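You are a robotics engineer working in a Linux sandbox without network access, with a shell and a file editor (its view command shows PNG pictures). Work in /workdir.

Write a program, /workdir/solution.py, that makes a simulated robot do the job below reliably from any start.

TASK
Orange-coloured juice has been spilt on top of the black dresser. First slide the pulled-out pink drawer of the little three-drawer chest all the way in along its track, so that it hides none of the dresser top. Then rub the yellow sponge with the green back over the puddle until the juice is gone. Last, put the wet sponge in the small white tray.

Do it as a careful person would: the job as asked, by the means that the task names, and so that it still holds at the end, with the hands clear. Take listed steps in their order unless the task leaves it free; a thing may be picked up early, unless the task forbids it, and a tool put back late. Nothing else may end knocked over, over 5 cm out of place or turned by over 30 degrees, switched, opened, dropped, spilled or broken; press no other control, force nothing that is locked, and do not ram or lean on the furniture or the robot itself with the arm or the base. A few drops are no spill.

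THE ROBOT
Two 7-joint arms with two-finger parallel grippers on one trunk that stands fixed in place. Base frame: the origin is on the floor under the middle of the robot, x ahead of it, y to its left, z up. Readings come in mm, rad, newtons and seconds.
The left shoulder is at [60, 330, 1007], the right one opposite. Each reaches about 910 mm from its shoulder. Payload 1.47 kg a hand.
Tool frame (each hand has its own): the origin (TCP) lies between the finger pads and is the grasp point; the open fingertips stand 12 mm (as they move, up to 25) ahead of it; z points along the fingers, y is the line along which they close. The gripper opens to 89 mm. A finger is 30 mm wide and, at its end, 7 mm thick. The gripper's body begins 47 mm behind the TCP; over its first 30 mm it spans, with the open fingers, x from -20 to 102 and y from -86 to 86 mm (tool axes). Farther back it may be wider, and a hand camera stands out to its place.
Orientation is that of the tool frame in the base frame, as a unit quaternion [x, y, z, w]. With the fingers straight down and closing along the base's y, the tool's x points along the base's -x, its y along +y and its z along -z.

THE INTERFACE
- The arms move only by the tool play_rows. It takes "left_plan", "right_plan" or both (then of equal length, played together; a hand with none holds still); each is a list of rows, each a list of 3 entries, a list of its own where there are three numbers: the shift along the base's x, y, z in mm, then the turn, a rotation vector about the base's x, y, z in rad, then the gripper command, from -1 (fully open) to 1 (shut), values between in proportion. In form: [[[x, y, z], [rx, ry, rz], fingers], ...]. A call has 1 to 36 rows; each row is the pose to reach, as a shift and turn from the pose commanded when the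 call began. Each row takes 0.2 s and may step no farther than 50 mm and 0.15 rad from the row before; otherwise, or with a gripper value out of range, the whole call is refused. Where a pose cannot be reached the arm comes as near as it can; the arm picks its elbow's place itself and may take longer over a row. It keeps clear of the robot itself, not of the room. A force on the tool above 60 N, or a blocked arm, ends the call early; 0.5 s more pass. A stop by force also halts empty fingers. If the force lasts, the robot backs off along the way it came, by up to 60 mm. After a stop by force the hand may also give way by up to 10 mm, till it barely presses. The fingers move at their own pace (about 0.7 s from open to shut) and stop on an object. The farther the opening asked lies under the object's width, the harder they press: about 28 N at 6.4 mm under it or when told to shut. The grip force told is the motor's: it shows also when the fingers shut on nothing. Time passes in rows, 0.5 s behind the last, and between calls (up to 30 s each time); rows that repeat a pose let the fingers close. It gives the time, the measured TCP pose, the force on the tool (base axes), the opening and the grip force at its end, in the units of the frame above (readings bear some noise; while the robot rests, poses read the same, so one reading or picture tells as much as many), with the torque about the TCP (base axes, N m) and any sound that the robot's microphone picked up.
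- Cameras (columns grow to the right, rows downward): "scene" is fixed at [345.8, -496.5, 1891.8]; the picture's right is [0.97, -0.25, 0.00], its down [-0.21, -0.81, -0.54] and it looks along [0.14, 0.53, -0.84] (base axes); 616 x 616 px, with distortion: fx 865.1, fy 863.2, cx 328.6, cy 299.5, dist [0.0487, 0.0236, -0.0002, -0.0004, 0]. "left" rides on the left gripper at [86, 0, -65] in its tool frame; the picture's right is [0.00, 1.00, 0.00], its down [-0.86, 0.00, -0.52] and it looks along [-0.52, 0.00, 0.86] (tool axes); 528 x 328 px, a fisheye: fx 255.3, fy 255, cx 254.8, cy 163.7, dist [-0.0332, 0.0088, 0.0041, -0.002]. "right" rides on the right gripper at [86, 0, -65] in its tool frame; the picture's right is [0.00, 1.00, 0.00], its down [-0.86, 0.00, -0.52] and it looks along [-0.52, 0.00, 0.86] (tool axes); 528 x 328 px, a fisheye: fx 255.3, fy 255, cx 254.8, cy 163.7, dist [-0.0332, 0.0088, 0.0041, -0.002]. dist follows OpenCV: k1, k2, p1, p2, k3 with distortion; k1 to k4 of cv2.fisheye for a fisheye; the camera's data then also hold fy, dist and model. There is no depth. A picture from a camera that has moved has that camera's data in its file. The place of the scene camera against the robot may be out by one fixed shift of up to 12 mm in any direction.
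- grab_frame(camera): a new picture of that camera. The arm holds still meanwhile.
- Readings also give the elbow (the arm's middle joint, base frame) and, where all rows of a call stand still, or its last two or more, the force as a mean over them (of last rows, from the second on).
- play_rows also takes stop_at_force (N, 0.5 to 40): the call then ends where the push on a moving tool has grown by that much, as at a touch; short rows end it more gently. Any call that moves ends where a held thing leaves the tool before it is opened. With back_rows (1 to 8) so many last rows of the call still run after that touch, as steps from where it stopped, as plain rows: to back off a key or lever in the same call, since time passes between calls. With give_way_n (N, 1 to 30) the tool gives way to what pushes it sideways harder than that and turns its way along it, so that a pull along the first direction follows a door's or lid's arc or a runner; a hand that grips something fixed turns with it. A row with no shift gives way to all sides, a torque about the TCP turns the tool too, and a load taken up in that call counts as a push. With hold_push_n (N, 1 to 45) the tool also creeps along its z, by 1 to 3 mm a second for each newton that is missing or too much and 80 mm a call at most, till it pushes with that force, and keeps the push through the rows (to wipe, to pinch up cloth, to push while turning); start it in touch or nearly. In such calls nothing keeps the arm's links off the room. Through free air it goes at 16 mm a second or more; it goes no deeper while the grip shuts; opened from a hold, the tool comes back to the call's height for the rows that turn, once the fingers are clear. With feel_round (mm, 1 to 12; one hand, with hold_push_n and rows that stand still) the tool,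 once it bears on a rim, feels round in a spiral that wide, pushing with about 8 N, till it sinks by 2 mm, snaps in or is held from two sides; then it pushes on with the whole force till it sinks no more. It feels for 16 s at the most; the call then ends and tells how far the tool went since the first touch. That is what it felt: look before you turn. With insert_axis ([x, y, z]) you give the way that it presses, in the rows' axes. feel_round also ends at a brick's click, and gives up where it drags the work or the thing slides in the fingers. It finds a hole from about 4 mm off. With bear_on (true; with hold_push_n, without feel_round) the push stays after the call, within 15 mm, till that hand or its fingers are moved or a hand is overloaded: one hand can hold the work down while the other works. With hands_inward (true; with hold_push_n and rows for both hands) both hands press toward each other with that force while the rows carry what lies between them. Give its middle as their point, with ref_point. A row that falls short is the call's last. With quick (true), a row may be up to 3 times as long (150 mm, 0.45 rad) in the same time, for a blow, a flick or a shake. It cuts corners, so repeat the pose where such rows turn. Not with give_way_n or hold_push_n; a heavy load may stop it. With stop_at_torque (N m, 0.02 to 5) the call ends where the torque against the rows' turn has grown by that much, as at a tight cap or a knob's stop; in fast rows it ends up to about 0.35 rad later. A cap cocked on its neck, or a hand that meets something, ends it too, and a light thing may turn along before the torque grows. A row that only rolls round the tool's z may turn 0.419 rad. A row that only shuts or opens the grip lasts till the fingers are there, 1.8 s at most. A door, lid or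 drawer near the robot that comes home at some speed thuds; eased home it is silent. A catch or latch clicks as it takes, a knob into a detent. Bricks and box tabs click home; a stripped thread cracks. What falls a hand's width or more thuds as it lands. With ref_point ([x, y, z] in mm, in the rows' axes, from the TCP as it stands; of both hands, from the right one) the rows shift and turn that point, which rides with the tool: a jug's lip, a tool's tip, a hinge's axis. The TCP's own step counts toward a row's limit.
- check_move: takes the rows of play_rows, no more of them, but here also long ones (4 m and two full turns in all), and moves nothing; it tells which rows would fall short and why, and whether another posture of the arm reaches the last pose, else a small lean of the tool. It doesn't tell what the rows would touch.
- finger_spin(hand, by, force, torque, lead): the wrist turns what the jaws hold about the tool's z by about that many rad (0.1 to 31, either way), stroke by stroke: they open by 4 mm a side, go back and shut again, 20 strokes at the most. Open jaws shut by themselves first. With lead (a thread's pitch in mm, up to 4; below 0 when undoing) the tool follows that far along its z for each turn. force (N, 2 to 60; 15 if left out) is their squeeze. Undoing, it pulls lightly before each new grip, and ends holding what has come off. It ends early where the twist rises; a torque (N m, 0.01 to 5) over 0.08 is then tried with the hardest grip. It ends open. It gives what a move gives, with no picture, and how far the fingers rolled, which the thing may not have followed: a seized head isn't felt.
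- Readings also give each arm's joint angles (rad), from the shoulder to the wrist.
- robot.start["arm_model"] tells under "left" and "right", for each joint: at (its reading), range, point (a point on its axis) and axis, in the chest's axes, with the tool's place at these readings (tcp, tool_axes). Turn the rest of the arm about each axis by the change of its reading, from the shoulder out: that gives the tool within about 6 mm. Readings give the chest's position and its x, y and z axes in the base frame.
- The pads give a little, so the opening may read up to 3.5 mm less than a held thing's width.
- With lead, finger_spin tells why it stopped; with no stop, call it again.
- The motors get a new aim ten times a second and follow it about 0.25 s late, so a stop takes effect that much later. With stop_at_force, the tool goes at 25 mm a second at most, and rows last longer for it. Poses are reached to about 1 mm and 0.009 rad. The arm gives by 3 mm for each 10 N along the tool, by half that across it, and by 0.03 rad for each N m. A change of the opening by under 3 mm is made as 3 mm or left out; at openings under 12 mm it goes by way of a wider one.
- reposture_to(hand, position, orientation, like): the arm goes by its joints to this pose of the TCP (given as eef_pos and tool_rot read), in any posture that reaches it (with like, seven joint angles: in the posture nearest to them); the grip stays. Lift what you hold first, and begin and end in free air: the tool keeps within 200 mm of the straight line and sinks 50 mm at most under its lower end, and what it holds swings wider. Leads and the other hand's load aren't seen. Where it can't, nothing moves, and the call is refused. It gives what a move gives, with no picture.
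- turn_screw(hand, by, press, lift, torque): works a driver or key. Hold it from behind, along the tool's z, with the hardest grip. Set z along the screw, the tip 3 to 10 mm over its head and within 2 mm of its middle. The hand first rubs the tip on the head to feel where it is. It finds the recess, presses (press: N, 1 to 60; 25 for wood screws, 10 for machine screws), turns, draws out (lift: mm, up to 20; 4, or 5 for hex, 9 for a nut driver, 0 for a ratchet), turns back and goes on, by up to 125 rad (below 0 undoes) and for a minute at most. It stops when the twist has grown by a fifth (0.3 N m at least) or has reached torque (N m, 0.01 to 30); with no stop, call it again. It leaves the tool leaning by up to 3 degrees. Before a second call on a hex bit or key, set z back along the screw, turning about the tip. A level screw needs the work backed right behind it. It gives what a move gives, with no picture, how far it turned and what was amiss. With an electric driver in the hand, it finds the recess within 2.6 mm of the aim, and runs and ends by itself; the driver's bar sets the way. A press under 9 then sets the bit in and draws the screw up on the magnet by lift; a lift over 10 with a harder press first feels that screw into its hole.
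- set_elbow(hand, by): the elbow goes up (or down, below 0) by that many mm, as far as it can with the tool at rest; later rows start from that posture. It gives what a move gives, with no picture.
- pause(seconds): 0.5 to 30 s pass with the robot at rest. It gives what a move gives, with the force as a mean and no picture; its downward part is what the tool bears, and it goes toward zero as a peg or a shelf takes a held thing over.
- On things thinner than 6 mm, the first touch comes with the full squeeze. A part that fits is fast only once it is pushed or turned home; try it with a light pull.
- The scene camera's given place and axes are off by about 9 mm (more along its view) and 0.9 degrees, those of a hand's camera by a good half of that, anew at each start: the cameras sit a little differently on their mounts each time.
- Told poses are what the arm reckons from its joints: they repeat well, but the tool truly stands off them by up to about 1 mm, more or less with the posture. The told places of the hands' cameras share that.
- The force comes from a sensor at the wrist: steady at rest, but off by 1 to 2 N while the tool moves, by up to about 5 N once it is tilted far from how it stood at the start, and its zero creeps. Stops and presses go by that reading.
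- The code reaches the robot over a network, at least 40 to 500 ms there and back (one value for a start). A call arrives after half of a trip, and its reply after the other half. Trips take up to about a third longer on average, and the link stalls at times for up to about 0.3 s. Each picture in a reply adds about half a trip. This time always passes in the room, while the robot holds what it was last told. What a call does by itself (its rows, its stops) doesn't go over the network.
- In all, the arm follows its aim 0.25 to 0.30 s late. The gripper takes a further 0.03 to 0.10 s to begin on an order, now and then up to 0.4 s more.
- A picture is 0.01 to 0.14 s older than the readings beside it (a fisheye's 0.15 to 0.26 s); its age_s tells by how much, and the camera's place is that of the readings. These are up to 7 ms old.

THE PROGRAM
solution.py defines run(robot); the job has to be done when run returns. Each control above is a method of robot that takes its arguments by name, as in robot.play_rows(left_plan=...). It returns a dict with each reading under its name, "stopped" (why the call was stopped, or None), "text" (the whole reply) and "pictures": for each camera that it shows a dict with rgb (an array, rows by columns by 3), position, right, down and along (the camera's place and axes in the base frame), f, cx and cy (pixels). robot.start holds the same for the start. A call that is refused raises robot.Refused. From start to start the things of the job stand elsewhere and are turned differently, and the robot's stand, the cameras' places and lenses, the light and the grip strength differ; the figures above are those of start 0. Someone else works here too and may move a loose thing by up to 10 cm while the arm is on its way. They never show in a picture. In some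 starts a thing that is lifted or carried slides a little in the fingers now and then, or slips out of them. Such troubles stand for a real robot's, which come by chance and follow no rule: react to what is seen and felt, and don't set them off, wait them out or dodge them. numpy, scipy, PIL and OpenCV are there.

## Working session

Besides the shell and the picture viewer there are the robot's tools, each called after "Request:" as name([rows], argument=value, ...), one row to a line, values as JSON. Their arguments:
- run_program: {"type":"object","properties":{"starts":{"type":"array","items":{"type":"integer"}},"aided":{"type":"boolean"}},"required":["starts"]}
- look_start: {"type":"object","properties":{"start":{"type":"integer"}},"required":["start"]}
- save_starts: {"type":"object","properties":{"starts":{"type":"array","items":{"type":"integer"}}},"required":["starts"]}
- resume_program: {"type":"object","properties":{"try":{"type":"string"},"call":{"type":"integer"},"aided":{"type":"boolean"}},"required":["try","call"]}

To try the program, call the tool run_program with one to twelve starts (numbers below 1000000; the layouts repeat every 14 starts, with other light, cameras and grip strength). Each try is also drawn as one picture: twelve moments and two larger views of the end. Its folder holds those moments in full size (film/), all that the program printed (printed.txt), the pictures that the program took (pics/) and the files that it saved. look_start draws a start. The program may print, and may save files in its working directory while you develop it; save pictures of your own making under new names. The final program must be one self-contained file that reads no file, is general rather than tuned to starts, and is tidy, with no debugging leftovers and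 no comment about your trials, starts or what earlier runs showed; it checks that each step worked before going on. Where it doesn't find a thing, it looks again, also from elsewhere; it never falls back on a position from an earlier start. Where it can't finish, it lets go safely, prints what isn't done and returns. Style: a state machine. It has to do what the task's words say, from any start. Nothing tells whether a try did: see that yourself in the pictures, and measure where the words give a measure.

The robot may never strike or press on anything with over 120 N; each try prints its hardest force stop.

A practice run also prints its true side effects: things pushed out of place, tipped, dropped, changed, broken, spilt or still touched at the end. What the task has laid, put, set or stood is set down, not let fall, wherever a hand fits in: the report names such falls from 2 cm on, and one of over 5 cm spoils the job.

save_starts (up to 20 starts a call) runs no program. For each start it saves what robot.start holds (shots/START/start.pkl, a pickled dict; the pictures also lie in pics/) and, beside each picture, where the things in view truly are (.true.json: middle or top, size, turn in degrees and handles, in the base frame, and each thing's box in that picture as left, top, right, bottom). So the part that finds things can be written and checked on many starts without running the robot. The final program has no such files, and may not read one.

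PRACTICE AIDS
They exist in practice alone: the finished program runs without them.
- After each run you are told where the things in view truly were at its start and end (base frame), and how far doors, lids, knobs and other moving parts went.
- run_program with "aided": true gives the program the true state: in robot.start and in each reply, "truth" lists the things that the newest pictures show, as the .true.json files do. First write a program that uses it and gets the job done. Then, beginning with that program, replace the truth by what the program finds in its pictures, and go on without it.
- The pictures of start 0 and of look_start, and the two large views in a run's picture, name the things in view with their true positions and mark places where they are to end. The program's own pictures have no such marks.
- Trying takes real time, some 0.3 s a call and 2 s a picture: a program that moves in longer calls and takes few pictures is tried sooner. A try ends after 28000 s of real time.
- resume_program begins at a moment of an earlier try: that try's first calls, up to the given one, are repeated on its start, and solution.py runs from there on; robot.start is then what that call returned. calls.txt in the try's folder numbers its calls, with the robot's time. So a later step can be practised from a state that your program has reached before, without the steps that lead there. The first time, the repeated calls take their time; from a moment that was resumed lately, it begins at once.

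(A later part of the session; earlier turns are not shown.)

Request:
run_program(starts=[114,115,116,117,118,119,120,121,122,123,124,125])

```text
start 114: the program ran to its end; ended at 191 s after 84 calls; force stops 0; side effects: none; picture: runs/017_start114/film.png
truly, at the start (base frame, mm): pink mini drawer middle [570.0, -232.0, 900.0], slid to 112.4 (shut 0.0, open 120.0); sponge middle [692.0, 147.0, 889.0]; drip tray middle [547.0, 184.0, 885.0], turned -108.0 degrees; hair clip jaw middle [670.0, -231.0, 1165.0], turned to -0.0 degrees (shut 0.0, open 24.0); hair clip middle [682.0, -230.0, 1165.0], turned -80.0 degrees; hair clip jaw middle [520.0, -230.0, 893.0], turned to -0.0 degrees (shut 0.0, open 24.0); hair clip middle [532.0, -230.0, 893.0], turned -84.0 degrees; lashes box middle [526.0, 321.0, 903.0], turned -74.0 degrees; hairpin tin lid middle [699.0, -231.0, 1152.0], turned to -0.0 degrees (shut 0.0, open 110.0); hairpin tin middle [699.0, -231.0, 1123.0], turned -96.0 degrees; receipt pad middle [699.0, -235.0, 1099.0], turned -85.0 degrees; green mini drawer middle [683.0, -235.0, 1046.0], slid to 0.0 (shut 0.0, open 120.0); bangle middle [606.0, -233.0, 893.0], turned -92.0 degrees; blue mini drawer middle [683.0, -235.0, 973.0], slid to 0.0 (shut 0.0, open 120.0); bangle middle [719.0, -236.0, 1041.0], turned -88.0 degrees; mini drawer chest middle [700.0, -235.0, 985.0], turned -92.0 degrees
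truly, at the end (base frame, mm): pink mini drawer middle [695.0, -234.0, 900.0], slid to 0.0 (shut 0.0, open 120.0); sponge middle [546.0, 185.0, 893.0]; drip tray middle [547.0, 184.0, 885.0], turned -108.0 degrees; lashes box middle [526.0, 321.0, 903.0], turned -74.0 degrees; cold cream jar lid middle [608.0, 384.0, 926.0], turned -87.0 degrees; gold choker middle [521.0, 425.0, 878.0], turned -92.0 degrees; cold cream jar middle [608.0, 384.0, 901.0], turned -87.0 degrees; bead bracelet middle [522.0, 443.0, 888.0], turned -92.0 degrees; hair clip jaw middle [645.0, -233.0, 1039.0], turned to -0.0 degrees (shut 0.0, open 24.0); perfume bottle cap middle [712.0, 352.0, 988.0], turned -89.0 degrees; hair serum bottle cap middle [767.0, 168.0, 1044.0], turned -94.0 degrees; eyeshadow palette lid middle [600.0, 471.0, 918.0], turned to -0.0 degrees (shut 0.0, open 110.0); hair clip jaw middle [682.0, -230.0, 1165.0], turned to -0.0 degrees (shut 0.0, open 24.0); hair clip jaw middle [645.0, -231.0, 966.0], turned to -0.0 degrees (shut 0.0, open 24.0); eyeshadow palette middle [601.0, 471.0, 910.0], turned -88.0 degrees; perfume bottle middle [712.0, 352.0, 931.0], turned -89.0 degrees
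truly, parts that move: pink mini drawer slides from 0 (shut) to 120 (open) mm: 112.4 at the start, -0 to 112.4 on the way, 0 at the end; hair clip jaw turns from 0 (shut) to 24 (open) degrees: -0 at the start, -0 to -0 on the way, -0 at the end; hair clip jaw turns from 0 (shut) to 24 (open) degrees: -0 at the start, -0 to -0 on the way, -0 at the end; hairpin tin lid turns from 0 (shut) to 110 (open) degrees: -0 at the start, -0 to -0 on the way, -0 at the end; green mini drawer slides from 0 (shut) to 120 (open) mm: 0 at the start, 0 to 0 on the way, 0 at the end; blue mini drawer slides from 0 (shut) to 120 (open) mm: 0 at the start, 0 to 0 on the way, 0 at the end; hair clip jaw turns from 0 (shut) to 24 (open) degrees: -0 at the start, -0 to -0 on the way, -0 at the end; hair clip jaw turns from 0 (shut) to 24 (open) degrees: -0 at the start, -0 to -0 on the way, -0 at the end
The job is done.

start 115: the program ran to its end; ended at 159 s after 69 calls; force stops 0; side effects: none; picture: runs/017_start115/film.png
truly, at the start (base frame, mm): pink mini drawer middle [609.0, -290.0, 893.0], slid to 116.0 (shut 0.0, open 120.0); sponge middle [706.0, -44.0, 882.0]; drip tray middle [607.0, 120.0, 878.0], turned -100.0 degrees; lashes box middle [592.0, 264.0, 896.0], turned -76.0 degrees; hair oil bottle cap middle [579.0, -912.0, 1105.0], turned -164.0 degrees; hair oil bottle middle [580.0, -912.0, 1028.0], turned -164.0 degrees; gold choker middle [591.0, 368.0, 871.0], turned -94.0 degrees; cold cream jar lid middle [676.0, 323.0, 919.0], turned -89.0 degrees; bead bracelet middle [593.0, 386.0, 881.0], turned -94.0 degrees; cold cream jar middle [676.0, 323.0, 894.0], turned -89.0 degrees; greeting cards box middle [558.0, -1001.0, 1031.0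], turned 168.0 degrees; hair serum bottle cap middle [826.0, 100.0, 1037.0], turned -97.0 degrees
truly, at the end (base frame, mm): pink mini drawer middle [737.0, -299.0, 893.0], slid to 0.0 (shut 0.0, open 120.0); sponge middle [606.0, 122.0, 886.0]; drip tray middle [607.0, 120.0, 878.0], turned -100.0 degrees; lashes box middle [592.0, 264.0, 896.0], turned -76.0 degrees; gold choker middle [591.0, 368.0, 871.0], turned -94.0 degrees; bead bracelet middle [593.0, 386.0, 881.0], turned -94.0 degrees; cold cream jar lid middle [676.0, 323.0, 919.0], turned -89.0 degrees; cold cream jar middle [676.0, 323.0, 894.0], turned -89.0 degrees; hair clip jaw middle [687.0, -295.0, 1032.0], turned to -0.0 degrees (shut 0.0, open 24.0); lip gloss cap middle [622.0, 482.0, 946.0], turned -94.0 degrees; eyeshadow palette lid middle [672.0, 410.0, 911.0], turned to -0.0 degrees (shut 0.0, open 110.0); lip gloss cap middle [594.0, 512.0, 946.0], turned -94.0 degrees; hair clip jaw middle [724.0, -294.0, 1158.0], turned to -0.0 degrees (shut 0.0, open 24.0); eyeshadow palette middle [673.0, 410.0, 903.0], turned -90.0 degrees; eyeshadow palette lid middle [672.0, 412.0, 895.0], turned to -0.0 degrees (shut 0.0, open 110.0); perfume bottle cap middle [779.0, 287.0, 981.0], turned -92.0 degrees
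truly, parts that move: pink mini drawer slides from 0 (shut) to 120 (open) mm: 116 at the start, -0 to 116 on the way, 0 at the end; eyeshadow palette lid turns from 0 (shut) to 110 (open) degrees: -0 at the start, -0 to -0 on the way, -0 at the end; eyeshadow palette lid turns from 0 (shut) to 110 (open) degrees: -0 at the start, -0 to -0 on the way, -0 at the end; hair clip jaw turns from 0 (shut) to 24 (open) degrees: -0 at the start, -0 to -0 on the way, -0 at the end; hair clip jaw turns from 0 (shut) to 24 (open) degrees: -0 at the start, -0 to -0 on the way, -0 at the end; hair clip jaw turns from 0 (shut) to 24 (open) degrees: -0 at the start, -0 to -0 on the way, -0 at the end; green mini drawer slides from 0 (shut) to 120 (open) mm: 0 at the start, 0 to 0 on the way, 0 at the end; hairpin tin lid turns from 0 (shut) to 110 (open) degrees: -0 at the start, -0 to -0 on the way, -0 at the end
The job is done.

start 116: the program ran to its end; ended at 167 s after 76 calls; force stops 0; side effects: none; picture: runs/017_start116/film.png
truly, at the start (base frame, mm): pink mini drawer middle [637.0, -190.0, 895.0], slid to 98.9 (shut 0.0, open 120.0); sponge middle [677.0, -26.0, 885.0]; drip tray middle [647.0, 185.0, 881.0], turned 52.0 degrees; hair clip jaw middle [587.0, -193.0, 888.0], turned to -0.0 degrees (shut 0.0, open 24.0); hair clip middle [599.0, -191.0, 889.0], turned -79.0 degrees; hair clip jaw middle [723.0, -180.0, 1161.0], turned to -0.0 degrees (shut 0.0, open 24.0); bangle middle [673.0, -188.0, 888.0], turned -87.0 degrees; green mini drawer middle [736.0, -183.0, 1041.0], slid to 0.0 (shut 0.0, open 120.0); hair clip middle [734.0, -178.0, 1161.0], turned -75.0 degrees; receipt pad middle [752.0, -182.0, 1095.0], turned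 -79.0 degrees; lashes box middle [528.0, 356.0, 889.0], turned 103.0 degrees; hairpin tin middle [751.0, -178.0, 1119.0], turned -90.0 degrees; blue mini drawer middle [736.0, -183.0, 968.0], slid to 0.0 (shut 0.0, open 120.0); hairpin tin lid middle [751.0, -178.0, 1148.0], turned to -0.0 degrees (shut 0.0, open 110.0); mini drawer chest middle [753.0, -182.0, 981.0], turned -86.0 degrees; bangle middle [772.0, -181.0, 963.0], turned -82.0 degrees
truly, at the end (base frame, mm): pink mini drawer middle [748.0, -181.0, 895.0], slid to 0.0 (shut 0.0, open 120.0); sponge middle [644.0, 185.0, 889.0]; drip tray middle [647.0, 185.0, 881.0], turned 52.0 degrees; lashes box middle [528.0, 356.0, 889.0], turned 103.0 degrees; cold cream jar lid middle [604.0, 426.0, 921.0], turned -81.0 degrees; gold choker middle [514.0, 459.0, 873.0], turned -86.0 degrees; cold cream jar middle [604.0, 426.0, 896.0], turned -81.0 degrees; bead bracelet middle [513.0, 477.0, 883.0], turned -86.0 degrees; hair serum bottle cap middle [782.0, 225.0, 1040.0], turned -89.0 degrees; perfume bottle cap middle [711.0, 403.0, 984.0], turned -84.0 degrees; eyeshadow palette lid middle [588.0, 511.0, 914.0], turned to -0.0 degrees (shut 0.0, open 110.0); eyeshadow palette middle [589.0, 511.0, 905.0], turned -82.0 degrees; hair serum bottle middle [782.0, 225.0, 955.0], turned -89.0 degrees; perfume bottle middle [711.0, 403.0, 927.0], turned -84.0 degrees; eyeshadow palette lid middle [588.0, 513.0, 898.0], turned to -0.0 degrees (shut 0.0, open 110.0); lip gloss cap middle [529.0, 576.0, 949.0], turned -86.0 degrees
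truly, parts that move: pink mini drawer slides from 0 (shut) to 120 (open) mm: 98.9 at the start, -0 to 98.9 on the way, 0 at the end; hair clip jaw turns from 0 (shut) to 24 (open) degrees: -0 at the start, -0 to -0 on the way, -0 at the end; hair clip jaw turns from 0 (shut) to 24 (open) degrees: -0 at the start, -0 to -0 on the way, -0 at the end; green mini drawer slides from 0 (shut) to 120 (open) mm: 0 at the start, 0 to 0 on the way, 0 at the end; blue mini drawer slides from 0 (shut) to 120 (open) mm: 0 at the start, 0 to 0 on the way, 0 at the end; hairpin tin lid turns from 0 (shut) to 110 (open) degrees: -0 at the start, -0 to -0 on the way, -0 at the end; hair clip jaw turns from 0 (shut) to 24 (open) degrees: -0 at the start, -0 to -0 on the way, -0 at the end; hair clip jaw turns from 0 (shut) to 24 (open) degrees: -0 at the start, -0 to -0 on the way, -0 at the end
The job is done.

start 117: the program ran to its end; ended at 188 s after 75 calls; force stops 0; side effects: none; picture: runs/017_start117/film.png
truly, at the start (base frame, mm): pink mini drawer middle [570.0, -179.0, 897.0], slid to 114.3 (shut 0.0, open 120.0); sponge middle [643.0, -15.0, 886.0]; drip tray middle [570.0, 235.0, 882.0], turned 14.0 degrees; hair clip jaw middle [519.0, -182.0, 890.0], turned to -0.0 degrees (shut 0.0, open 24.0); hair clip middle [531.0, -180.0, 890.0], turned -80.0 degrees; hair clip jaw middle [670.0, -171.0, 1162.0], turned to -0.0 degrees (shut 0.0, open 24.0); hair clip middle [682.0, -169.0, 1162.0], turned -76.0 degrees; hairpin tin lid middle [699.0, -169.0, 1149.0], turned to -0.0 degrees (shut 0.0, open 110.0); green mini drawer middle [684.0, -174.0, 1043.0], slid to 0.0 (shut 0.0, open 120.0); hairpin tin middle [699.0, -169.0,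 1120.0], turned -91.0 degrees; receipt pad middle [700.0, -173.0, 1096.0], turned -80.0 degrees; bangle middle [605.0, -178.0, 890.0], turned -88.0 degrees; lashes box middle [485.0, 369.0, 882.0], turned -69.0 degrees; blue mini drawer middle [684.0, -174.0, 970.0], slid to 0.0 (shut 0.0, open 120.0); hair serum bottle cap middle [737.0, 234.0, 1041.0], turned -90.0 degrees; bangle middle [720.0, -172.0, 1038.0], turned -84.0 degrees
truly, at the end (base frame, mm): pink mini drawer middle [696.0, -173.0, 897.0], slid to 0.0 (shut 0.0, open 120.0); sponge middle [569.0, 235.0, 890.0]; drip tray middle [570.0, 235.0, 882.0], turned 14.0 degrees; lashes box middle [485.0, 369.0, 882.0], turned -69.0 degrees; cold cream jar lid middle [562.0, 437.0, 923.0], turned -82.0 degrees; hair serum bottle cap middle [737.0, 234.0, 1041.0], turned -90.0 degrees; cold cream jar middle [562.0, 437.0, 898.0], turned -82.0 degrees; perfume bottle cap middle [668.0, 413.0, 985.0], turned -85.0 degrees; gold choker middle [472.0, 472.0, 875.0], turned -87.0 degrees; bead bracelet middle [471.0, 490.0, 885.0], turned -87.0 degrees; hair serum bottle middle [737.0, 234.0, 956.0], turned -90.0 degrees; night milk bottle cap middle [736.0, 342.0, 979.0], turned -86.0 degrees; musk box middle [748.0, 100.0, 966.0], turned -88.0 degrees; perfume bottle middle [668.0, 413.0, 928.0], turned -85.0 degrees; hair clip jaw middle [645.0, -175.0, 1036.0], turned to -0.0 degrees (shut 0.0, open 24.0); body lotion bottle cap middle [743.0, 8.0, 1018.0], turned -85.0 degrees
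truly, parts that move: pink mini drawer slides from 0 (shut) to 120 (open) mm: 114.3 at the start, -0 to 114.3 on the way, 0 at the end; hair clip jaw turns from 0 (shut) to 24 (open) degrees: -0 at the start, -0 to -0 on the way, -0 at the end; hair clip jaw turns from 0 (shut) to 24 (open) degrees: -0 at the start, -0 to -0 on the way, -0 at the end; hairpin tin lid turns from 0 (shut) to 110 (open) degrees: -0 at the start, -0 to -0 on the way, -0 at the end; green mini drawer slides from 0 (shut) to 120 (open) mm: 0 at the start, 0 to 0 on the way, 0 at the end; blue mini drawer slides from 0 (shut) to 120 (open) mm: 0 at the start, 0 to 0 on the way, 0 at the end; hair clip jaw turns from 0 (shut) to 24 (open) degrees: -0 at the start, -0 to -0 on the way, -0 at the end; hair clip jaw turns from 0 (shut) to 24 (open) degrees: -0 at the start, -0 to -0 on the way, -0 at the end
The job is done.

start 118: the program ran to its end; ended at 145 s after 64 calls; force stops 0; side effects: none; picture: runs/017_start118/film.png
truly, at the start (base frame, mm): pink mini drawer middle [589.0, -191.0, 896.0], slid to 118.9 (shut 0.0, open 120.0); sponge middle [656.0, 34.0, 886.0]; drip tray middle [545.0, 182.0, 882.0], turned 92.0 degrees; hair clip jaw middle [539.0, -194.0, 889.0], turned to -0.0 degrees (shut 0.0, open 24.0); lashes box middle [500.0, 356.0, 899.0], turned -68.0 degrees; hair clip middle [551.0, -193.0, 890.0], turned -79.0 degrees; hair clip jaw middle [694.0, -180.0, 1162.0], turned to -0.0 degrees (shut 0.0, open 24.0); hair clip middle [706.0, -178.0, 1162.0], turned -75.0 degrees; hairpin tin lid middle [723.0, -178.0, 1149.0], turned to -0.0 degrees (shut 0.0, open 110.0); hairpin tin middle [723.0, -178.0, 1120.0], turned -90.0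 degrees; hair serum bottle cap middle [754.0, 225.0, 1041.0], turned -89.0 degrees; green mini drawer middle [707.0, -184.0, 1042.0], slid to 0.0 (shut 0.0, open 120.0); body lotion bottle cap middle [764.0, 0.0, 1018.0], turned -84.0 degrees; receipt pad middle [723.0, -182.0, 1096.0], turned -79.0 degrees; bangle middle [624.0, -189.0, 889.0], turned -87.0 degrees; musk box middle [768.0, 91.0, 966.0], turned -87.0 degrees
truly, at the end (base frame, mm): pink mini drawer middle [712.0, -183.0, 896.0], slid to -0.0 (shut 0.0, open 120.0); sponge middle [544.0, 183.0, 890.0]; drip tray middle [545.0, 182.0, 882.0], turned 92.0 degrees; lashes box middle [500.0, 356.0, 899.0], turned -68.0 degrees; cold cream jar lid middle [576.0, 426.0, 922.0], turned -81.0 degrees; cold cream jar middle [576.0, 426.0, 897.0], turned -81.0 degrees; gold choker middle [486.0, 459.0, 874.0], turned -86.0 degrees; hair serum bottle cap middle [754.0, 225.0, 1041.0], turned -89.0 degrees; bead bracelet middle [485.0, 477.0, 884.0], turned -86.0 degrees; perfume bottle cap middle [683.0, 403.0, 985.0], turned -84.0 degrees; hair serum bottle middle [754.0, 225.0, 956.0], turned -89.0 degrees; perfume bottle middle [683.0, 403.0, 928.0], turned -84.0 degrees; night milk bottle cap middle [752.0, 333.0, 979.0], turned -85.0 degrees; eyeshadow palette lid middle [560.0, 511.0, 915.0], turned to -0.0 degrees (shut 0.0, open 110.0); eyeshadow palette middle [561.0, 512.0, 906.0], turned -82.0 degrees; hair clip jaw middle [661.0, -186.0, 1035.0], turned to -0.0 degrees (shut 0.0, open 24.0)
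truly, parts that move: pink mini drawer slides from 0 (shut) to 120 (open) mm: 118.9 at the start, -0 to 118.9 on the way, -0 at the end; hair clip jaw turns from 0 (shut) to 24 (open) degrees: -0 at the start, -0 to -0 on the way, -0 at the end; hair clip jaw turns from 0 (shut) to 24 (open) degrees: -0 at the start, -0 to -0 on the way, -0 at the end; hairpin tin lid turns from 0 (shut) to 110 (open) degrees: -0 at the start, -0 to -0 on the way, -0 at the end; green mini drawer slides from 0 (shut) to 120 (open) mm: 0 at the start, 0 to 0 on the way, 0 at the end; blue mini drawer slides from 0 (shut) to 120 (open) mm: 0 at the start, 0 to 0 on the way, 0 at the end; hair clip jaw turns from 0 (shut) to 24 (open) degrees: -0 at the start, -0 to -0 on the way, -0 at the end; hair clip jaw turns from 0 (shut) to 24 (open) degrees: -0 at the start, -0 to -0 on the way, -0 at the end
The job is done.

start 119: the program ran to its end; ended at 158 s after 64 calls; force stops 0; side effects: none; picture: runs/017_start119/film.png
truly, at the start (base frame, mm): 
truly, at the end (base frame, mm): pink mini drawer middle [739.0, -266.0, 897.0], slid to -0.0 (shut 0.0, open 120.0); sponge middle [727.0, 156.0, 891.0]; drip tray middle [728.0, 156.0, 883.0], turned -93.0 degrees; lashes box middle [599.0, 296.0, 900.0], turned -76.0 degrees; gold choker middle [597.0, 400.0, 875.0], turned -94.0 degrees; bead bracelet middle [599.0, 418.0, 885.0], turned -94.0 degrees; cold cream jar lid middle [683.0, 355.0, 923.0], turned -89.0 degrees; cold cream jar middle [683.0, 355.0, 898.0], turned -89.0 degrees; hair clip jaw middle [689.0, -262.0, 1036.0], turned to -0.0 degrees (shut 0.0, open 24.0); lip gloss cap middle [628.0, 513.0, 951.0], turned -94.0 degrees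; eyeshadow palette lid middle [678.0, 442.0, 916.0], turned to -0.0 degrees (shut 0.0, open 110.0); hair clip jaw middle [726.0, -261.0, 1163.0], turned to -0.0 degrees (shut 0.0, open 24.0); eyeshadow palette middle [678.0, 442.0, 907.0], turned -90.0 degrees; perfume bottle cap middle [786.0, 319.0, 986.0], turned -91.0 degrees; lip gloss cap middle [599.0, 544.0, 951.0], turned -94.0 degrees; eyeshadow palette lid middle [678.0, 444.0, 900.0], turned to -0.0 degrees (shut 0.0, open 110.0)
truly, parts that move: pink mini drawer slides from 0 (shut) to 120 (open) mm: 100.6 at the start, 0 to 100.6 on the way, -0 at the end; hair clip jaw turns from 0 (shut) to 24 (open) degrees: -0 at the start, -0 to -0 on the way, -0 at the end; hair clip jaw turns from 0 (shut) to 24 (open) degrees: -0 at the start, -0 to -0 on the way, -0 at the end; eyeshadow palette lid turns from 0 (shut) to 110 (open) degrees: -0 at the start, -0 to -0 on the way, -0 at the end; hairpin tin lid turns from 0 (shut) to 110 (open) degrees: -0 at the start, -0 to -0 on the way, -0 at the end; green mini drawer slides from 0 (shut) to 120 (open) mm: 0 at the start, 0 to 0 on the way, 0 at the end; blue mini drawer slides from 0 (shut) to 120 (open) mm: 0 at the start, 0 to 0 on the way, 0 at the end; hair clip jaw turns from 0 (shut) to 24 (open) degrees: -0 at the start, -0 to -0 on the way, -0 at the end
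The job is done.

start 120: the program ran to its end; ended at 144 s after 64 calls; force stops 0; side effects: none; picture: runs/017_start120/film.png
truly, at the start (base frame, mm): pink mini drawer middle [567.0, -229.0, 894.0], slid to 110.0 (shut 0.0, open 120.0); sponge middle [573.0, -18.0, 883.0]; drip tray middle [570.0, 175.0, 879.0], turned -7.0 degrees; hair clip jaw middle [664.0, -224.0, 1160.0], turned to -0.0 degrees (shut 0.0, open 24.0); hair clip jaw middle [517.0, -229.0, 887.0], turned to -0.0 degrees (shut 0.0, open 24.0); hair clip middle [529.0, -228.0, 887.0], turned -82.0 degrees; hair clip middle [676.0, -223.0, 1160.0], turned -78.0 degrees; lashes box middle [501.0, 323.0, 897.0], turned -72.0 degrees; hairpin tin lid middle [693.0, -224.0, 1146.0], turned to -0.0 degrees (shut 0.0, open 110.0); hairpin tin middle [693.0, -224.0, 1117.0], turned -94.0 degrees; green mini drawer middle [677.0, -228.0, 1040.0], slid to 0.0 (shut 0.0, open 120.0); receipt pad middle [693.0, -228.0, 1093.0], turned -83.0 degrees; hair serum bottle cap middle [747.0, 177.0, 1039.0], turned -92.0 degrees; bangle middle [603.0, -229.0, 887.0], turned -90.0 degrees; body lotion bottle cap middle [744.0, -48.0, 1016.0], turned -87.0 degrees; musk box middle [753.0, 43.0, 964.0], turned -91.0 degrees
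truly, at the end (base frame, mm): pink mini drawer middle [689.0, -227.0, 894.0], slid to 0.0 (shut 0.0, open 120.0); sponge middle [568.0, 175.0, 887.0]; drip tray middle [570.0, 175.0, 879.0], turned -7.0 degrees; lashes box middle [501.0, 323.0, 897.0], turned -72.0 degrees; cold cream jar lid middle [580.0, 388.0, 920.0], turned -85.0 degrees; gold choker middle [492.0, 426.0, 872.0], turned -90.0 degrees; cold cream jar middle [580.0, 388.0, 895.0], turned -85.0 degrees; bead bracelet middle [492.0, 444.0, 882.0], turned -90.0 degrees; perfume bottle cap middle [685.0, 359.0, 983.0], turned -87.0 degrees; hair serum bottle cap middle [747.0, 177.0, 1039.0], turned -92.0 degrees; hair clip jaw middle [639.0, -227.0, 1033.0], turned to -0.0 degrees (shut 0.0, open 24.0); eyeshadow palette lid middle [569.0, 474.0, 913.0], turned to -0.0 degrees (shut 0.0, open 110.0); perfume bottle middle [685.0, 359.0, 926.0], turned -87.0 degrees; eyeshadow palette middle [570.0, 474.0, 904.0], turned -86.0 degrees; night milk bottle cap middle [751.0, 285.0, 977.0], turned -88.0 degrees; hair serum bottle middle [747.0, 177.0, 954.0], turned -92.0 degrees
truly, parts that move: pink mini drawer slides from 0 (shut) to 120 (open) mm: 110 at the start, -0 to 110 on the way, 0 at the end; hair clip jaw turns from 0 (shut) to 24 (open) degrees: -0 at the start, -0 to -0 on the way, -0 at the end; hair clip jaw turns from 0 (shut) to 24 (open) degrees: -0 at the start, -0 to -0 on the way, -0 at the end; hairpin tin lid turns from 0 (shut) to 110 (open) degrees: -0 at the start, -0 to -0 on the way, -0 at the end; green mini drawer slides from 0 (shut) to 120 (open) mm: 0 at the start, 0 to 0 on the way, 0 at the end; blue mini drawer slides from 0 (shut) to 120 (open) mm: 0 at the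 start, 0 to 0 on the way, 0 at the end; hair clip jaw turns from 0 (shut) to 24 (open) degrees: -0 at the start, -0 to -0 on the way, -0 at the end; hair clip jaw turns from 0 (shut) to 24 (open) degrees: -0 at the start, -0 to -0 on the way, -0 at the end
The job is done.

start 121: the program ran to its end; ended at 143 s after 66 calls; force stops 0; side effects: none; picture: runs/017_start121/film.png
truly, at the start (base frame, mm): pink mini drawer middle [605.0, -151.0, 897.0], slid to 98.8 (shut 0.0, open 120.0); sponge middle [632.0, 78.0, 886.0]; drip tray middle [625.0, 246.0, 882.0], turned 34.0 degrees; hair clip jaw middle [691.0, -144.0, 1162.0], turned to -0.0 degrees (shut 0.0, open 24.0); hair clip middle [702.0, -143.0, 1162.0], turned -77.0 degrees; hair clip jaw middle [555.0, -152.0, 890.0], turned to -0.0 degrees (shut 0.0, open 24.0); hair clip middle [567.0, -151.0, 890.0], turned -81.0 degrees; hairpin tin lid middle [719.0, -144.0, 1149.0], turned to -0.0 degrees (shut 0.0, open 110.0); hairpin tin middle [719.0, -144.0, 1120.0], turned -93.0 degrees; receipt pad middle [720.0, -148.0, 1096.0], turned -82.0 degrees; green mini drawer middle [704.0, -148.0, 1043.0], slid to 0.0 (shut 0.0, open 120.0); blue mini drawer middle [704.0, -148.0, 970.0], slid to 0.0 (shut 0.0, open 120.0); bangle middle [641.0, -150.0, 890.0], turned -89.0 degrees; bangle middle [740.0, -147.0, 1038.0], turned -85.0 degrees; mini drawer chest middle [721.0, -148.0, 982.0], turned -89.0 degrees; lashes box middle [517.0, 399.0, 900.0], turned -71.0 degrees
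truly, at the end (base frame, mm): pink mini drawer middle [716.0, -147.0, 897.0], slid to 0.0 (shut 0.0, open 120.0); sponge middle [623.0, 244.0, 890.0]; drip tray middle [625.0, 246.0, 882.0], turned 34.0 degrees; lashes box middle [517.0, 399.0, 900.0], turned -71.0 degrees; hair serum bottle cap middle [766.0, 259.0, 1041.0], turned -91.0 degrees; cold cream jar lid middle [596.0, 466.0, 923.0], turned -84.0 degrees; cold cream jar middle [596.0, 466.0, 898.0], turned -84.0 degrees; gold choker middle [507.0, 503.0, 875.0], turned -89.0 degrees; perfume bottle cap middle [701.0, 439.0, 985.0], turned -86.0 degrees; bead bracelet middle [506.0, 521.0, 885.0], turned -89.0 degrees; hair serum bottle middle [766.0, 259.0, 956.0], turned -91.0 degrees; musk box middle [775.0, 124.0, 966.0], turned -90.0 degrees; body lotion bottle cap middle [767.0, 33.0, 1018.0], turned -86.0 degrees; night milk bottle cap middle [768.0, 367.0, 979.0], turned -87.0 degrees; perfume bottle middle [701.0, 439.0, 928.0], turned -86.0 degrees; hair clip jaw middle [665.0, -148.0, 1036.0], turned to -0.0 degrees (shut 0.0, open 24.0)
truly, parts that move: pink mini drawer slides from 0 (shut) to 120 (open) mm: 98.8 at the start, -0 to 98.8 on the way, 0 at the end; hair clip jaw turns from 0 (shut) to 24 (open) degrees: -0 at the start, -0 to -0 on the way, -0 at the end; hair clip jaw turns from 0 (shut) to 24 (open) degrees: -0 at the start, -0 to -0 on the way, -0 at the end; hairpin tin lid turns from 0 (shut) to 110 (open) degrees: -0 at the start, -0 to -0 on the way, -0 at the end; green mini drawer slides from 0 (shut) to 120 (open) mm: 0 at the start, 0 to 0 on the way, 0 at the end; blue mini drawer slides from 0 (shut) to 120 (open) mm: 0 at the start, 0 to 0 on the way, 0 at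 the end; hair clip jaw turns from 0 (shut) to 24 (open) degrees: -0 at the start, -0 to -0 on the way, -0 at the end; hair clip jaw turns from 0 (shut) to 24 (open) degrees: -0 at the start, -0 to -0 on the way, -0 at the end
The job is done.

start 122: the program ran to its end; ended at 176 s after 72 calls; force stops 0; side effects: none; picture: runs/017_start122/film.png
truly, at the start (base frame, mm): pink mini drawer middle [602.0, -105.0, 905.0], slid to 116.2 (shut 0.0, open 120.0); sponge middle [514.0, 88.0, 895.0]; drip tray middle [584.0, 310.0, 891.0], turned 89.0 degrees; hair oil bottle middle [689.0, -722.0, 1041.0], turned -153.0 degrees; greeting cards box middle [685.0, -813.0, 1043.0], turned 179.0 degrees; ubtan jar lid middle [770.0, -682.0, 1006.0], turned -143.0 degrees; ubtan jar middle [770.0, -682.0, 986.0], turned -143.0 degrees; sweets box middle [798.0, -790.0, 988.0], turned 174.0 degrees; perfume bottle cap middle [827.0, -530.0, 1052.0], turned -98.0 degrees; perfume bottle middle [827.0, -530.0, 1009.0], turned -98.0 degrees; lashes box middle [483.0, 437.0, 908.0], turned -65.0 degrees; hair clip jaw middle [704.0, -89.0, 1171.0], turned to -0.0 degrees (shut 0.0, open 24.0); hair clip middle [716.0, -86.0, 1171.0], turned -72.0 degrees; hair clip jaw middle [553.0, -111.0, 898.0], turned to -0.0 degrees (shut 0.0, open 24.0); hair serum bottle cap middle [743.0, 319.0, 1050.0], turned -86.0 degrees; body lotion bottle cap middle [764.0, 94.0, 1027.0], turned -81.0 degrees
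truly, at the end (base frame, mm): pink mini drawer middle [723.0, -90.0, 905.0], slid to -0.0 (shut 0.0, open 120.0); sponge middle [583.0, 310.0, 899.0]; drip tray middle [584.0, 310.0, 891.0], turned 89.0 degrees; lashes box middle [483.0, 437.0, 908.0], turned -65.0 degrees; hair serum bottle cap middle [743.0, 319.0, 1050.0], turned -86.0 degrees; cold cream jar lid middle [554.0, 510.0, 931.0], turned -78.0 degrees; body lotion bottle cap middle [764.0, 94.0, 1027.0], turned -81.0 degrees; musk box middle [764.0, 186.0, 975.0], turned -84.0 degrees; hair serum bottle middle [743.0, 319.0, 965.0], turned -86.0 degrees; cold cream jar middle [554.0, 510.0, 906.0], turned -78.0 degrees; hair clip jaw middle [672.0, -95.0, 1044.0], turned to -0.0 degrees (shut 0.0, open 24.0); perfume bottle cap middle [662.0, 493.0, 994.0], turned -81.0 degrees; gold choker middle [462.0, 539.0, 883.0], turned -83.0 degrees; body lotion bottle middle [764.0, 94.0, 953.0], turned -81.0 degrees; hair clip jaw middle [708.0, -88.0, 1171.0], turned to -0.0 degrees (shut 0.0, open 24.0); bead bracelet middle [460.0, 556.0, 893.0], turned -83.0 degrees
truly, parts that move: pink mini drawer slides from 0 (shut) to 120 (open) mm: 116.2 at the start, -0 to 116.2 on the way, -0 at the end; hair clip jaw turns from 0 (shut) to 24 (open) degrees: -0 at the start, -0 to -0 on the way, -0 at the end; hair clip jaw turns from 0 (shut) to 24 (open) degrees: -0 at the start, -0 to -0 on the way, -0 at the end; hair clip jaw turns from 0 (shut) to 24 (open) degrees: -0 at the start, -0 to -0 on the way, -0 at the end; hair clip jaw turns from 0 (shut) to 24 (open) degrees: -0 at the start, -0 to -0 on the way, -0 at the end; green mini drawer slides from 0 (shut) to 120 (open) mm: 0 at the start, 0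 to 0 on the way, 0 at the end; hairpin tin lid turns from 0 (shut) to 110 (open) degrees: -0 at the start, -0 to -0 on the way, -0 at the end; blue mini drawer slides from 0 (shut) to 120 (open) mm: 0 at the start, 0 to 0 on the way, 0 at the end
The job is done.

start 123: the program ran to its end; ended at 165 s after 66 calls; force stops 0; side effects: none; picture: runs/017_start123/film.png
truly, at the start (base frame, mm): pink mini drawer middle [623.0, -208.0, 904.0], slid to 110.0 (shut 0.0, open 120.0); sponge middle [552.0, 5.0, 893.0]; drip tray middle [692.0, 202.0, 889.0], turned 172.0 degrees; lashes box middle [592.0, 347.0, 907.0], turned -75.0 degrees; hair clip jaw middle [573.0, -204.0, 897.0], turned to -0.0 degrees (shut 0.0, open 24.0); hair clip jaw middle [682.0, -210.0, 1043.0], turned to -0.0 degrees (shut 0.0, open 24.0); hair clip middle [585.0, -205.0, 897.0], turned -86.0 degrees; hair clip jaw middle [720.0, -209.0, 1170.0], turned to -0.0 degrees (shut 0.0, open 24.0); hair clip middle [732.0, -208.0, 1170.0], turned -82.0 degrees; hair clip jaw middle [683.0, -209.0, 970.0], turned to -0.0 degrees (shut 0.0, open 24.0); hairpin tin lid middle [748.0, -211.0, 1156.0], turned to -0.0 degrees (shut 0.0, open 110.0); hairpin tin middle [749.0, -211.0, 1127.0], turned -97.0 degrees; green mini drawer middle [732.0, -214.0, 1050.0], slid to 0.0 (shut 0.0, open 120.0); receipt pad middle [748.0, -215.0, 1103.0], turned -86.0 degrees; bangle middle [658.0, -210.0, 897.0], turned -94.0 degrees; gold choker middle [590.0, 451.0, 882.0], turned -93.0 degrees
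truly, at the end (base frame, mm): pink mini drawer middle [736.0, -214.0, 904.0], slid to -0.0 (shut 0.0, open 120.0); sponge middle [689.0, 203.0, 897.0]; drip tray middle [692.0, 202.0, 889.0], turned 172.0 degrees; lashes box middle [592.0, 347.0, 907.0], turned -75.0 degrees; cold cream jar lid middle [676.0, 407.0, 930.0], turned -88.0 degrees; gold choker middle [590.0, 451.0, 882.0], turned -93.0 degrees; bead bracelet middle [591.0, 469.0, 892.0], turned -93.0 degrees; cold cream jar middle [676.0, 407.0, 905.0], turned -88.0 degrees; hair clip jaw middle [686.0, -211.0, 1043.0], turned to -0.0 degrees (shut 0.0, open 24.0); hair serum bottle cap middle [828.0, 186.0, 1048.0], turned -96.0 degrees; perfume bottle cap middle [779.0, 372.0, 992.0], turned -91.0 degrees; hair clip jaw middle [686.0, -210.0, 970.0], turned to -0.0 degrees (shut 0.0, open 24.0)
truly, parts that move: pink mini drawer slides from 0 (shut) to 120 (open) mm: 110 at the start, -0 to 110 on the way, -0 at the end; hair clip jaw turns from 0 (shut) to 24 (open) degrees: -0 at the start, -0 to -0 on the way, -0 at the end; hair clip jaw turns from 0 (shut) to 24 (open) degrees: -0 at the start, -0 to -0 on the way, -0 at the end; hair clip jaw turns from 0 (shut) to 24 (open) degrees: -0 at the start, -0 to -0 on the way, -0 at the end; hair clip jaw turns from 0 (shut) to 24 (open) degrees: -0 at the start, -0 to -0 on the way, -0 at the end; hairpin tin lid turns from 0 (shut) to 110 (open) degrees: -0 at the start, -0 to -0 on the way, -0 at the end; green mini drawer slides from 0 (shut) to 120 (open) mm: 0 at the start, 0 to 0 on the way, 0 at the end; blue mini drawer slides from 0 (shut) to 120 (open) mm: 0 at the start, 0 to 0 on the way, 0 at the end
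The job is done.

start 124: the program ran to its end; ended at 505 s after 137 calls; force stops 0; side effects: none; picture: runs/017_start124/film.png
truly, at the start (base frame, mm): pink mini drawer middle [617.0, -236.0, 890.0], slid to 110.0 (shut 0.0, open 120.0); sponge middle [661.0, 10.0, 880.0]; drip tray middle [666.0, 181.0, 876.0], turned 91.0 degrees; hair clip jaw middle [567.0, -231.0, 883.0], turned to -0.0 degrees (shut 0.0, open 24.0); hair clip middle [579.0, -232.0, 883.0], turned -87.0 degrees; hair clip jaw middle [676.0, -240.0, 1029.0], turned to -0.0 degrees (shut 0.0, open 24.0); hair clip jaw middle [677.0, -239.0, 956.0], turned to -0.0 degrees (shut 0.0, open 24.0); hair clip jaw middle [713.0, -239.0, 1156.0], turned to -0.0 degrees (shut 0.0, open 24.0); bangle middle [652.0, -238.0, 883.0], turned -95.0 degrees; hair clip middle [726.0, -239.0, 1156.0], turned -83.0 degrees; green mini drawer middle [726.0, -244.0, 1036.0], slid to 0.0 (shut 0.0, open 120.0); receipt pad middle [742.0, -245.0, 1090.0], turned -87.0 degrees; hairpin tin middle [742.0, -241.0, 1114.0], turned -98.0 degrees; hairpin tin lid middle [742.0, -241.0, 1143.0], turned to -0.0 degrees (shut 0.0, open 110.0); blue mini drawer middle [726.0, -244.0, 963.0], slid to 0.0 (shut 0.0, open 120.0); lashes box middle [598.0, 319.0, 884.0], turned -66.0 degrees
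truly, at the end (base frame, mm): pink mini drawer middle [728.0, -244.0, 890.0], slid to 0.0 (shut 0.0, open 120.0); sponge middle [666.0, 180.0, 884.0]; drip tray middle [666.0, 181.0, 876.0], turned 91.0 degrees; lashes box middle [598.0, 319.0, 884.0], turned -66.0 degrees; gold choker middle [598.0, 423.0, 868.0], turned -94.0 degrees; cold cream jar lid middle [683.0, 377.0, 916.0], turned -89.0 degrees; bead bracelet middle [599.0, 441.0, 878.0], turned -94.0 degrees; hair clip jaw middle [678.0, -240.0, 1029.0], turned to -0.0 degrees (shut 0.0, open 24.0); cold cream jar middle [683.0, 377.0, 891.0], turned -89.0 degrees; hair clip jaw middle [715.0, -239.0, 1156.0], turned to -0.0 degrees (shut 0.0, open 24.0); hair clip jaw middle [678.0, -238.0, 956.0], turned to -0.0 degrees (shut 0.0, open 24.0); hair clip middle [727.0, -239.0, 1156.0], turned -83.0 degrees; perfume bottle cap middle [785.0, 340.0, 979.0], turned -92.0 degrees; green mini drawer middle [728.0, -244.0, 1036.0], slid to 0.0 (shut 0.0, open 120.0)
truly, parts that move: pink mini drawer slides from 0 (shut) to 120 (open) mm: 110 at the start, 0 to 110 on the way, 0 at the end; hair clip jaw turns from 0 (shut) to 24 (open) degrees: -0 at the start, -0 to -0 on the way, -0 at the end; hair clip jaw turns from 0 (shut) to 24 (open) degrees: -0 at the start, -0 to -0 on the way, -0 at the end; hair clip jaw turns from 0 (shut) to 24 (open) degrees: -0 at the start, -0 to -0 on the way, -0 at the end; hair clip jaw turns from 0 (shut) to 24 (open) degrees: -0 at the start, -0 to -0 on the way, -0 at the end; green mini drawer slides from 0 (shut) to 120 (open) mm: 0 at the start, 0 to 0 on the way, 0 at the end; hairpin tin lid turns from 0 (shut) to 110 (open) degrees: -0 at the start, -0 to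 -0 on the way, -0 at the end; blue mini drawer slides from 0 (shut) to 120 (open) mm: 0 at the start, 0 to 0 on the way, 0 at the end
Not done: the juice is not all gone.

start 125: the program ran to its end; ended at 152 s after 64 calls; force stops 0; side effects: none; picture: runs/017_start125/film.png
truly, at the start (base frame, mm): pink mini drawer middle [585.0, -258.0, 890.0], slid to 105.5 (shut 0.0, open 120.0); sponge middle [664.0, -23.0, 879.0]; drip tray middle [640.0, 199.0, 875.0], turned -2.0 degrees; lashes box middle [533.0, 296.0, 884.0], turned -67.0 degrees; hair clip jaw middle [677.0, -256.0, 1156.0], turned to -0.0 degrees (shut 0.0, open 24.0); hair clip jaw middle [535.0, -256.0, 883.0], turned to -0.0 degrees (shut 0.0, open 24.0); hair clip middle [689.0, -255.0, 1156.0], turned -80.0 degrees; hair clip middle [547.0, -256.0, 883.0], turned -84.0 degrees; hairpin tin lid middle [706.0, -257.0, 1142.0], turned to -0.0 degrees (shut 0.0, open 110.0); hairpin tin middle [706.0, -257.0, 1113.0], turned -96.0 degrees; green mini drawer middle [690.0, -261.0, 1036.0], slid to 0.0 (shut 0.0, open 120.0); receipt pad middle [706.0, -261.0, 1089.0], turned -85.0 degrees; cold cream jar lid middle [615.0, 358.0, 916.0], turned -87.0 degrees; bangle middle [621.0, -259.0, 883.0], turned -92.0 degrees; hair serum bottle cap middle [774.0, 142.0, 1034.0], turned -94.0 degrees; gold choker middle [528.0, 400.0, 868.0], turned -92.0 degrees
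truly, at the end (base frame, mm): pink mini drawer middle [695.0, -261.0, 890.0], slid to -0.0 (shut 0.0, open 120.0); sponge middle [635.0, 198.0, 883.0]; drip tray middle [640.0, 199.0, 875.0], turned -2.0 degrees; lashes box middle [533.0, 296.0, 884.0], turned -67.0 degrees; cold cream jar lid middle [615.0, 358.0, 916.0], turned -87.0 degrees; gold choker middle [528.0, 400.0, 868.0], turned -92.0 degrees; bead bracelet middle [528.0, 418.0, 878.0], turned -92.0 degrees; cold cream jar middle [615.0, 358.0, 891.0], turned -87.0 degrees; hair clip jaw middle [645.0, -259.0, 1029.0], turned to -0.0 degrees (shut 0.0, open 24.0); perfume bottle cap middle [719.0, 326.0, 978.0], turned -89.0 degrees; hair clip jaw middle [682.0, -257.0, 1156.0], turned to -0.0 degrees (shut 0.0, open 24.0); eyeshadow palette lid middle [607.0, 445.0, 908.0], turned to -0.0 degrees (shut 0.0, open 110.0); hair serum bottle cap middle [774.0, 142.0, 1034.0], turned -94.0 degrees; eyeshadow palette middle [607.0, 445.0, 900.0], turned -88.0 degrees; lip gloss cap middle [554.0, 514.0, 943.0], turned -92.0 degrees; hair clip middle [694.0, -255.0, 1156.0], turned -80.0 degrees
truly, parts that move: pink mini drawer slides from 0 (shut) to 120 (open) mm: 105.5 at the start, -0 to 105.5 on the way, -0 at the end; hair clip jaw turns from 0 (shut) to 24 (open) degrees: -0 at the start, -0 to -0 on the way, -0 at the end; hair clip jaw turns from 0 (shut) to 24 (open) degrees: -0 at the start, -0 to -0 on the way, -0 at the end; hairpin tin lid turns from 0 (shut) to 110 (open) degrees: -0 at the start, -0 to -0 on the way, -0 at the end; green mini drawer slides from 0 (shut) to 120 (open) mm: 0 at the start, 0 to 0 on the way, 0 at the end; blue mini drawer slides from 0 (shut) to 120 (open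) mm: 0 at the start, 0 to 0 on the way, 0 at the end; hair clip jaw turns from 0 (shut) to 24 (open) degrees: -0 at the start, -0 to -0 on the way, -0 at the end; hair clip jaw turns from 0 (shut) to 24 (open) degrees: -0 at the start, -0 to -0 on the way, -0 at the end
The job is done.
```

```bash
cd /workdir && ls runs/017_start124 runs/017_start124/pics runs/017_start124/film; cat runs/017_start124/calls.txt | cut -c1-150 | sed -n 1,140p
```

```text
runs/017_start124:
calls.txt
film
film.png
pics
printed.txt
solution.py

runs/017_start124/film:
00_0s.png
01_27s.png
02_46s.png
03_68s.png
04_95s.png
05_125s.png
06_153s.png
07_213s.png
08_262s.png
09_331s.png
10_407s.png
11_505s.png

runs/017_start124/pics:
000_left.json
000_left.png
000_right.json
000_right.png
000_scene.json
000_scene.png
004_left.json
004_left.png
006_right.json
006_right.png
009_right.json
009_right.png
017_right.json
017_right.png
025_right.json
025_right.png
029_left.json
029_left.png
031_left.json
031_left.png
041_left.json
041_left.png
061_left.json
061_left.png
080_left.json
080_left.png
096_left.json
096_left.png
113_left.json
113_left.png
129_left.json
129_left.png
144_left.json
144_left.png
159_left.json
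159_left.png
161_left.json
161_left.png
164_left.json
164_left.png
167_left.json
167_left.png
172_left.json
172_left.png
1 4.7 s play_rows
2 6.7 s play_rows
3 7.0 s grab_frame
4 9.3 s play_rows
5 9.6 s grab_frame
6 11.8 s play_rows
7 12.1 s grab_frame
8 14.9 s play_rows
9 20.5 s play_rows
10 22.9 s play_rows
11 24.8 s play_rows
12 27.1 s play_rows
13 27.4 s grab_frame
14 30.6 s play_rows
15 33.6 s play_rows
16 35.7 s play_rows
17 37.6 s play_rows
18 39.8 s play_rows
19 40.1 s grab_frame
20 43.1 s play_rows
21 45.6 s play_rows
22 45.9 s grab_frame
23 49.1 s play_rows
24 49.5 s grab_frame
25 51.5 s play_rows
26 56.6 s play_rows
27 58.1 s play_rows
28 59.9 s play_rows
29 61.8 s play_rows
30 63.6 s play_rows
31 64.0 s grab_frame
32 66.2 s play_rows
33 67.9 s play_rows
34 69.8 s play_rows
35 77.8 s play_rows
36 85.9 s play_rows
37 86.9 s play_rows
38 95.0 s play_rows
39 103.0 s play_rows
40 111.1 s play_rows
41 118.3 s play_rows
42 120.1 s play_rows
43 122.3 s play_rows
44 122.6 s grab_frame
45 124.8 s play_rows
46 126.4 s play_rows
47 128.2 s play_rows
48 136.2 s play_rows
49 144.3 s play_rows
50 145.3 s play_rows
51 153.3 s play_rows
52 161.4 s play_rows
53 169.5 s play_rows
54 176.7 s play_rows
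55 178.6 s play_rows
56 180.7 s play_rows
57 181.0 s grab_frame
58 183.2 s play_rows
59 184.9 s play_rows
60 186.8 s play_rows
61 194.8 s play_rows
62 202.8 s play_rows
63 204.7 s play_rows
64 212.7 s play_rows
65 220.8 s play_rows
66 228.8 s play_rows
67 236.1 s play_rows
68 237.9 s play_rows
69 239.9 s play_rows
70 240.3 s grab_frame
71 242.5 s play_rows
72 244.2 s play_rows
73 246.0 s play_rows
74 254.1 s play_rows
75 262.1 s play_rows
76 263.9 s play_rows
77 272.0 s play_rows
78 280.1 s play_rows
79 288.1 s play_rows
80 295.3 s play_rows
81 297.1 s play_rows
82 299.2 s play_rows
83 299.5 s grab_frame
84 301.7 s play_rows
85 303.4 s play_rows
86 305.2 s play_rows
87 313.2 s play_rows
88 321.3 s play_rows
89 323.2 s play_rows
90 331.2 s play_rows
91 339.2 s play_rows
92 347.4 s play_rows
93 354.6 s play_rows
94 356.5 s play_rows
95 358.5 s play_rows
96 358.8 s grab_frame
97 361.0 s play_rows
98 362.7 s play_rows
99 364.6 s play_rows
100 372.7 s play_rows
101 380.8 s play_rows
102 382.6 s play_rows
103 390.7 s play_rows
104 398.8 s play_rows
105 406.8 s play_rows
106 414.0 s play_rows
107 415.9 s play_rows
108 417.9 s play_rows
109 418.2 s grab_frame
110 420.4 s play_rows
111 422.0 s play_rows
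112 423.9 s play_rows
113 431.9 s play_rows
114 440.0 s play_rows
115 441.9 s play_rows
116 449.9 s play_rows
117 458.0 s play_rows
118 466.0 s play_rows
119 473.2 s play_rows
120 475.1 s play_rows
121 477.1 s play_rows
122 477.4 s grab_frame
123 480.0 s play_rows
124 480.3 s grab_frame
125 484.2 s play_rows
126 484.5 s grab_frame
127 486.1 s play_rows
128 490.7 s play_rows
129 491.0 s grab_frame
130 492.6 s play_rows
131 494.4 s play_rows
132 497.9 s play_rows
133 499.5 s play_rows
134 499.8 s grab_frame
135 501.3 s play_rows
136 502.6 s play_rows
137 505.0 s play_rows
```

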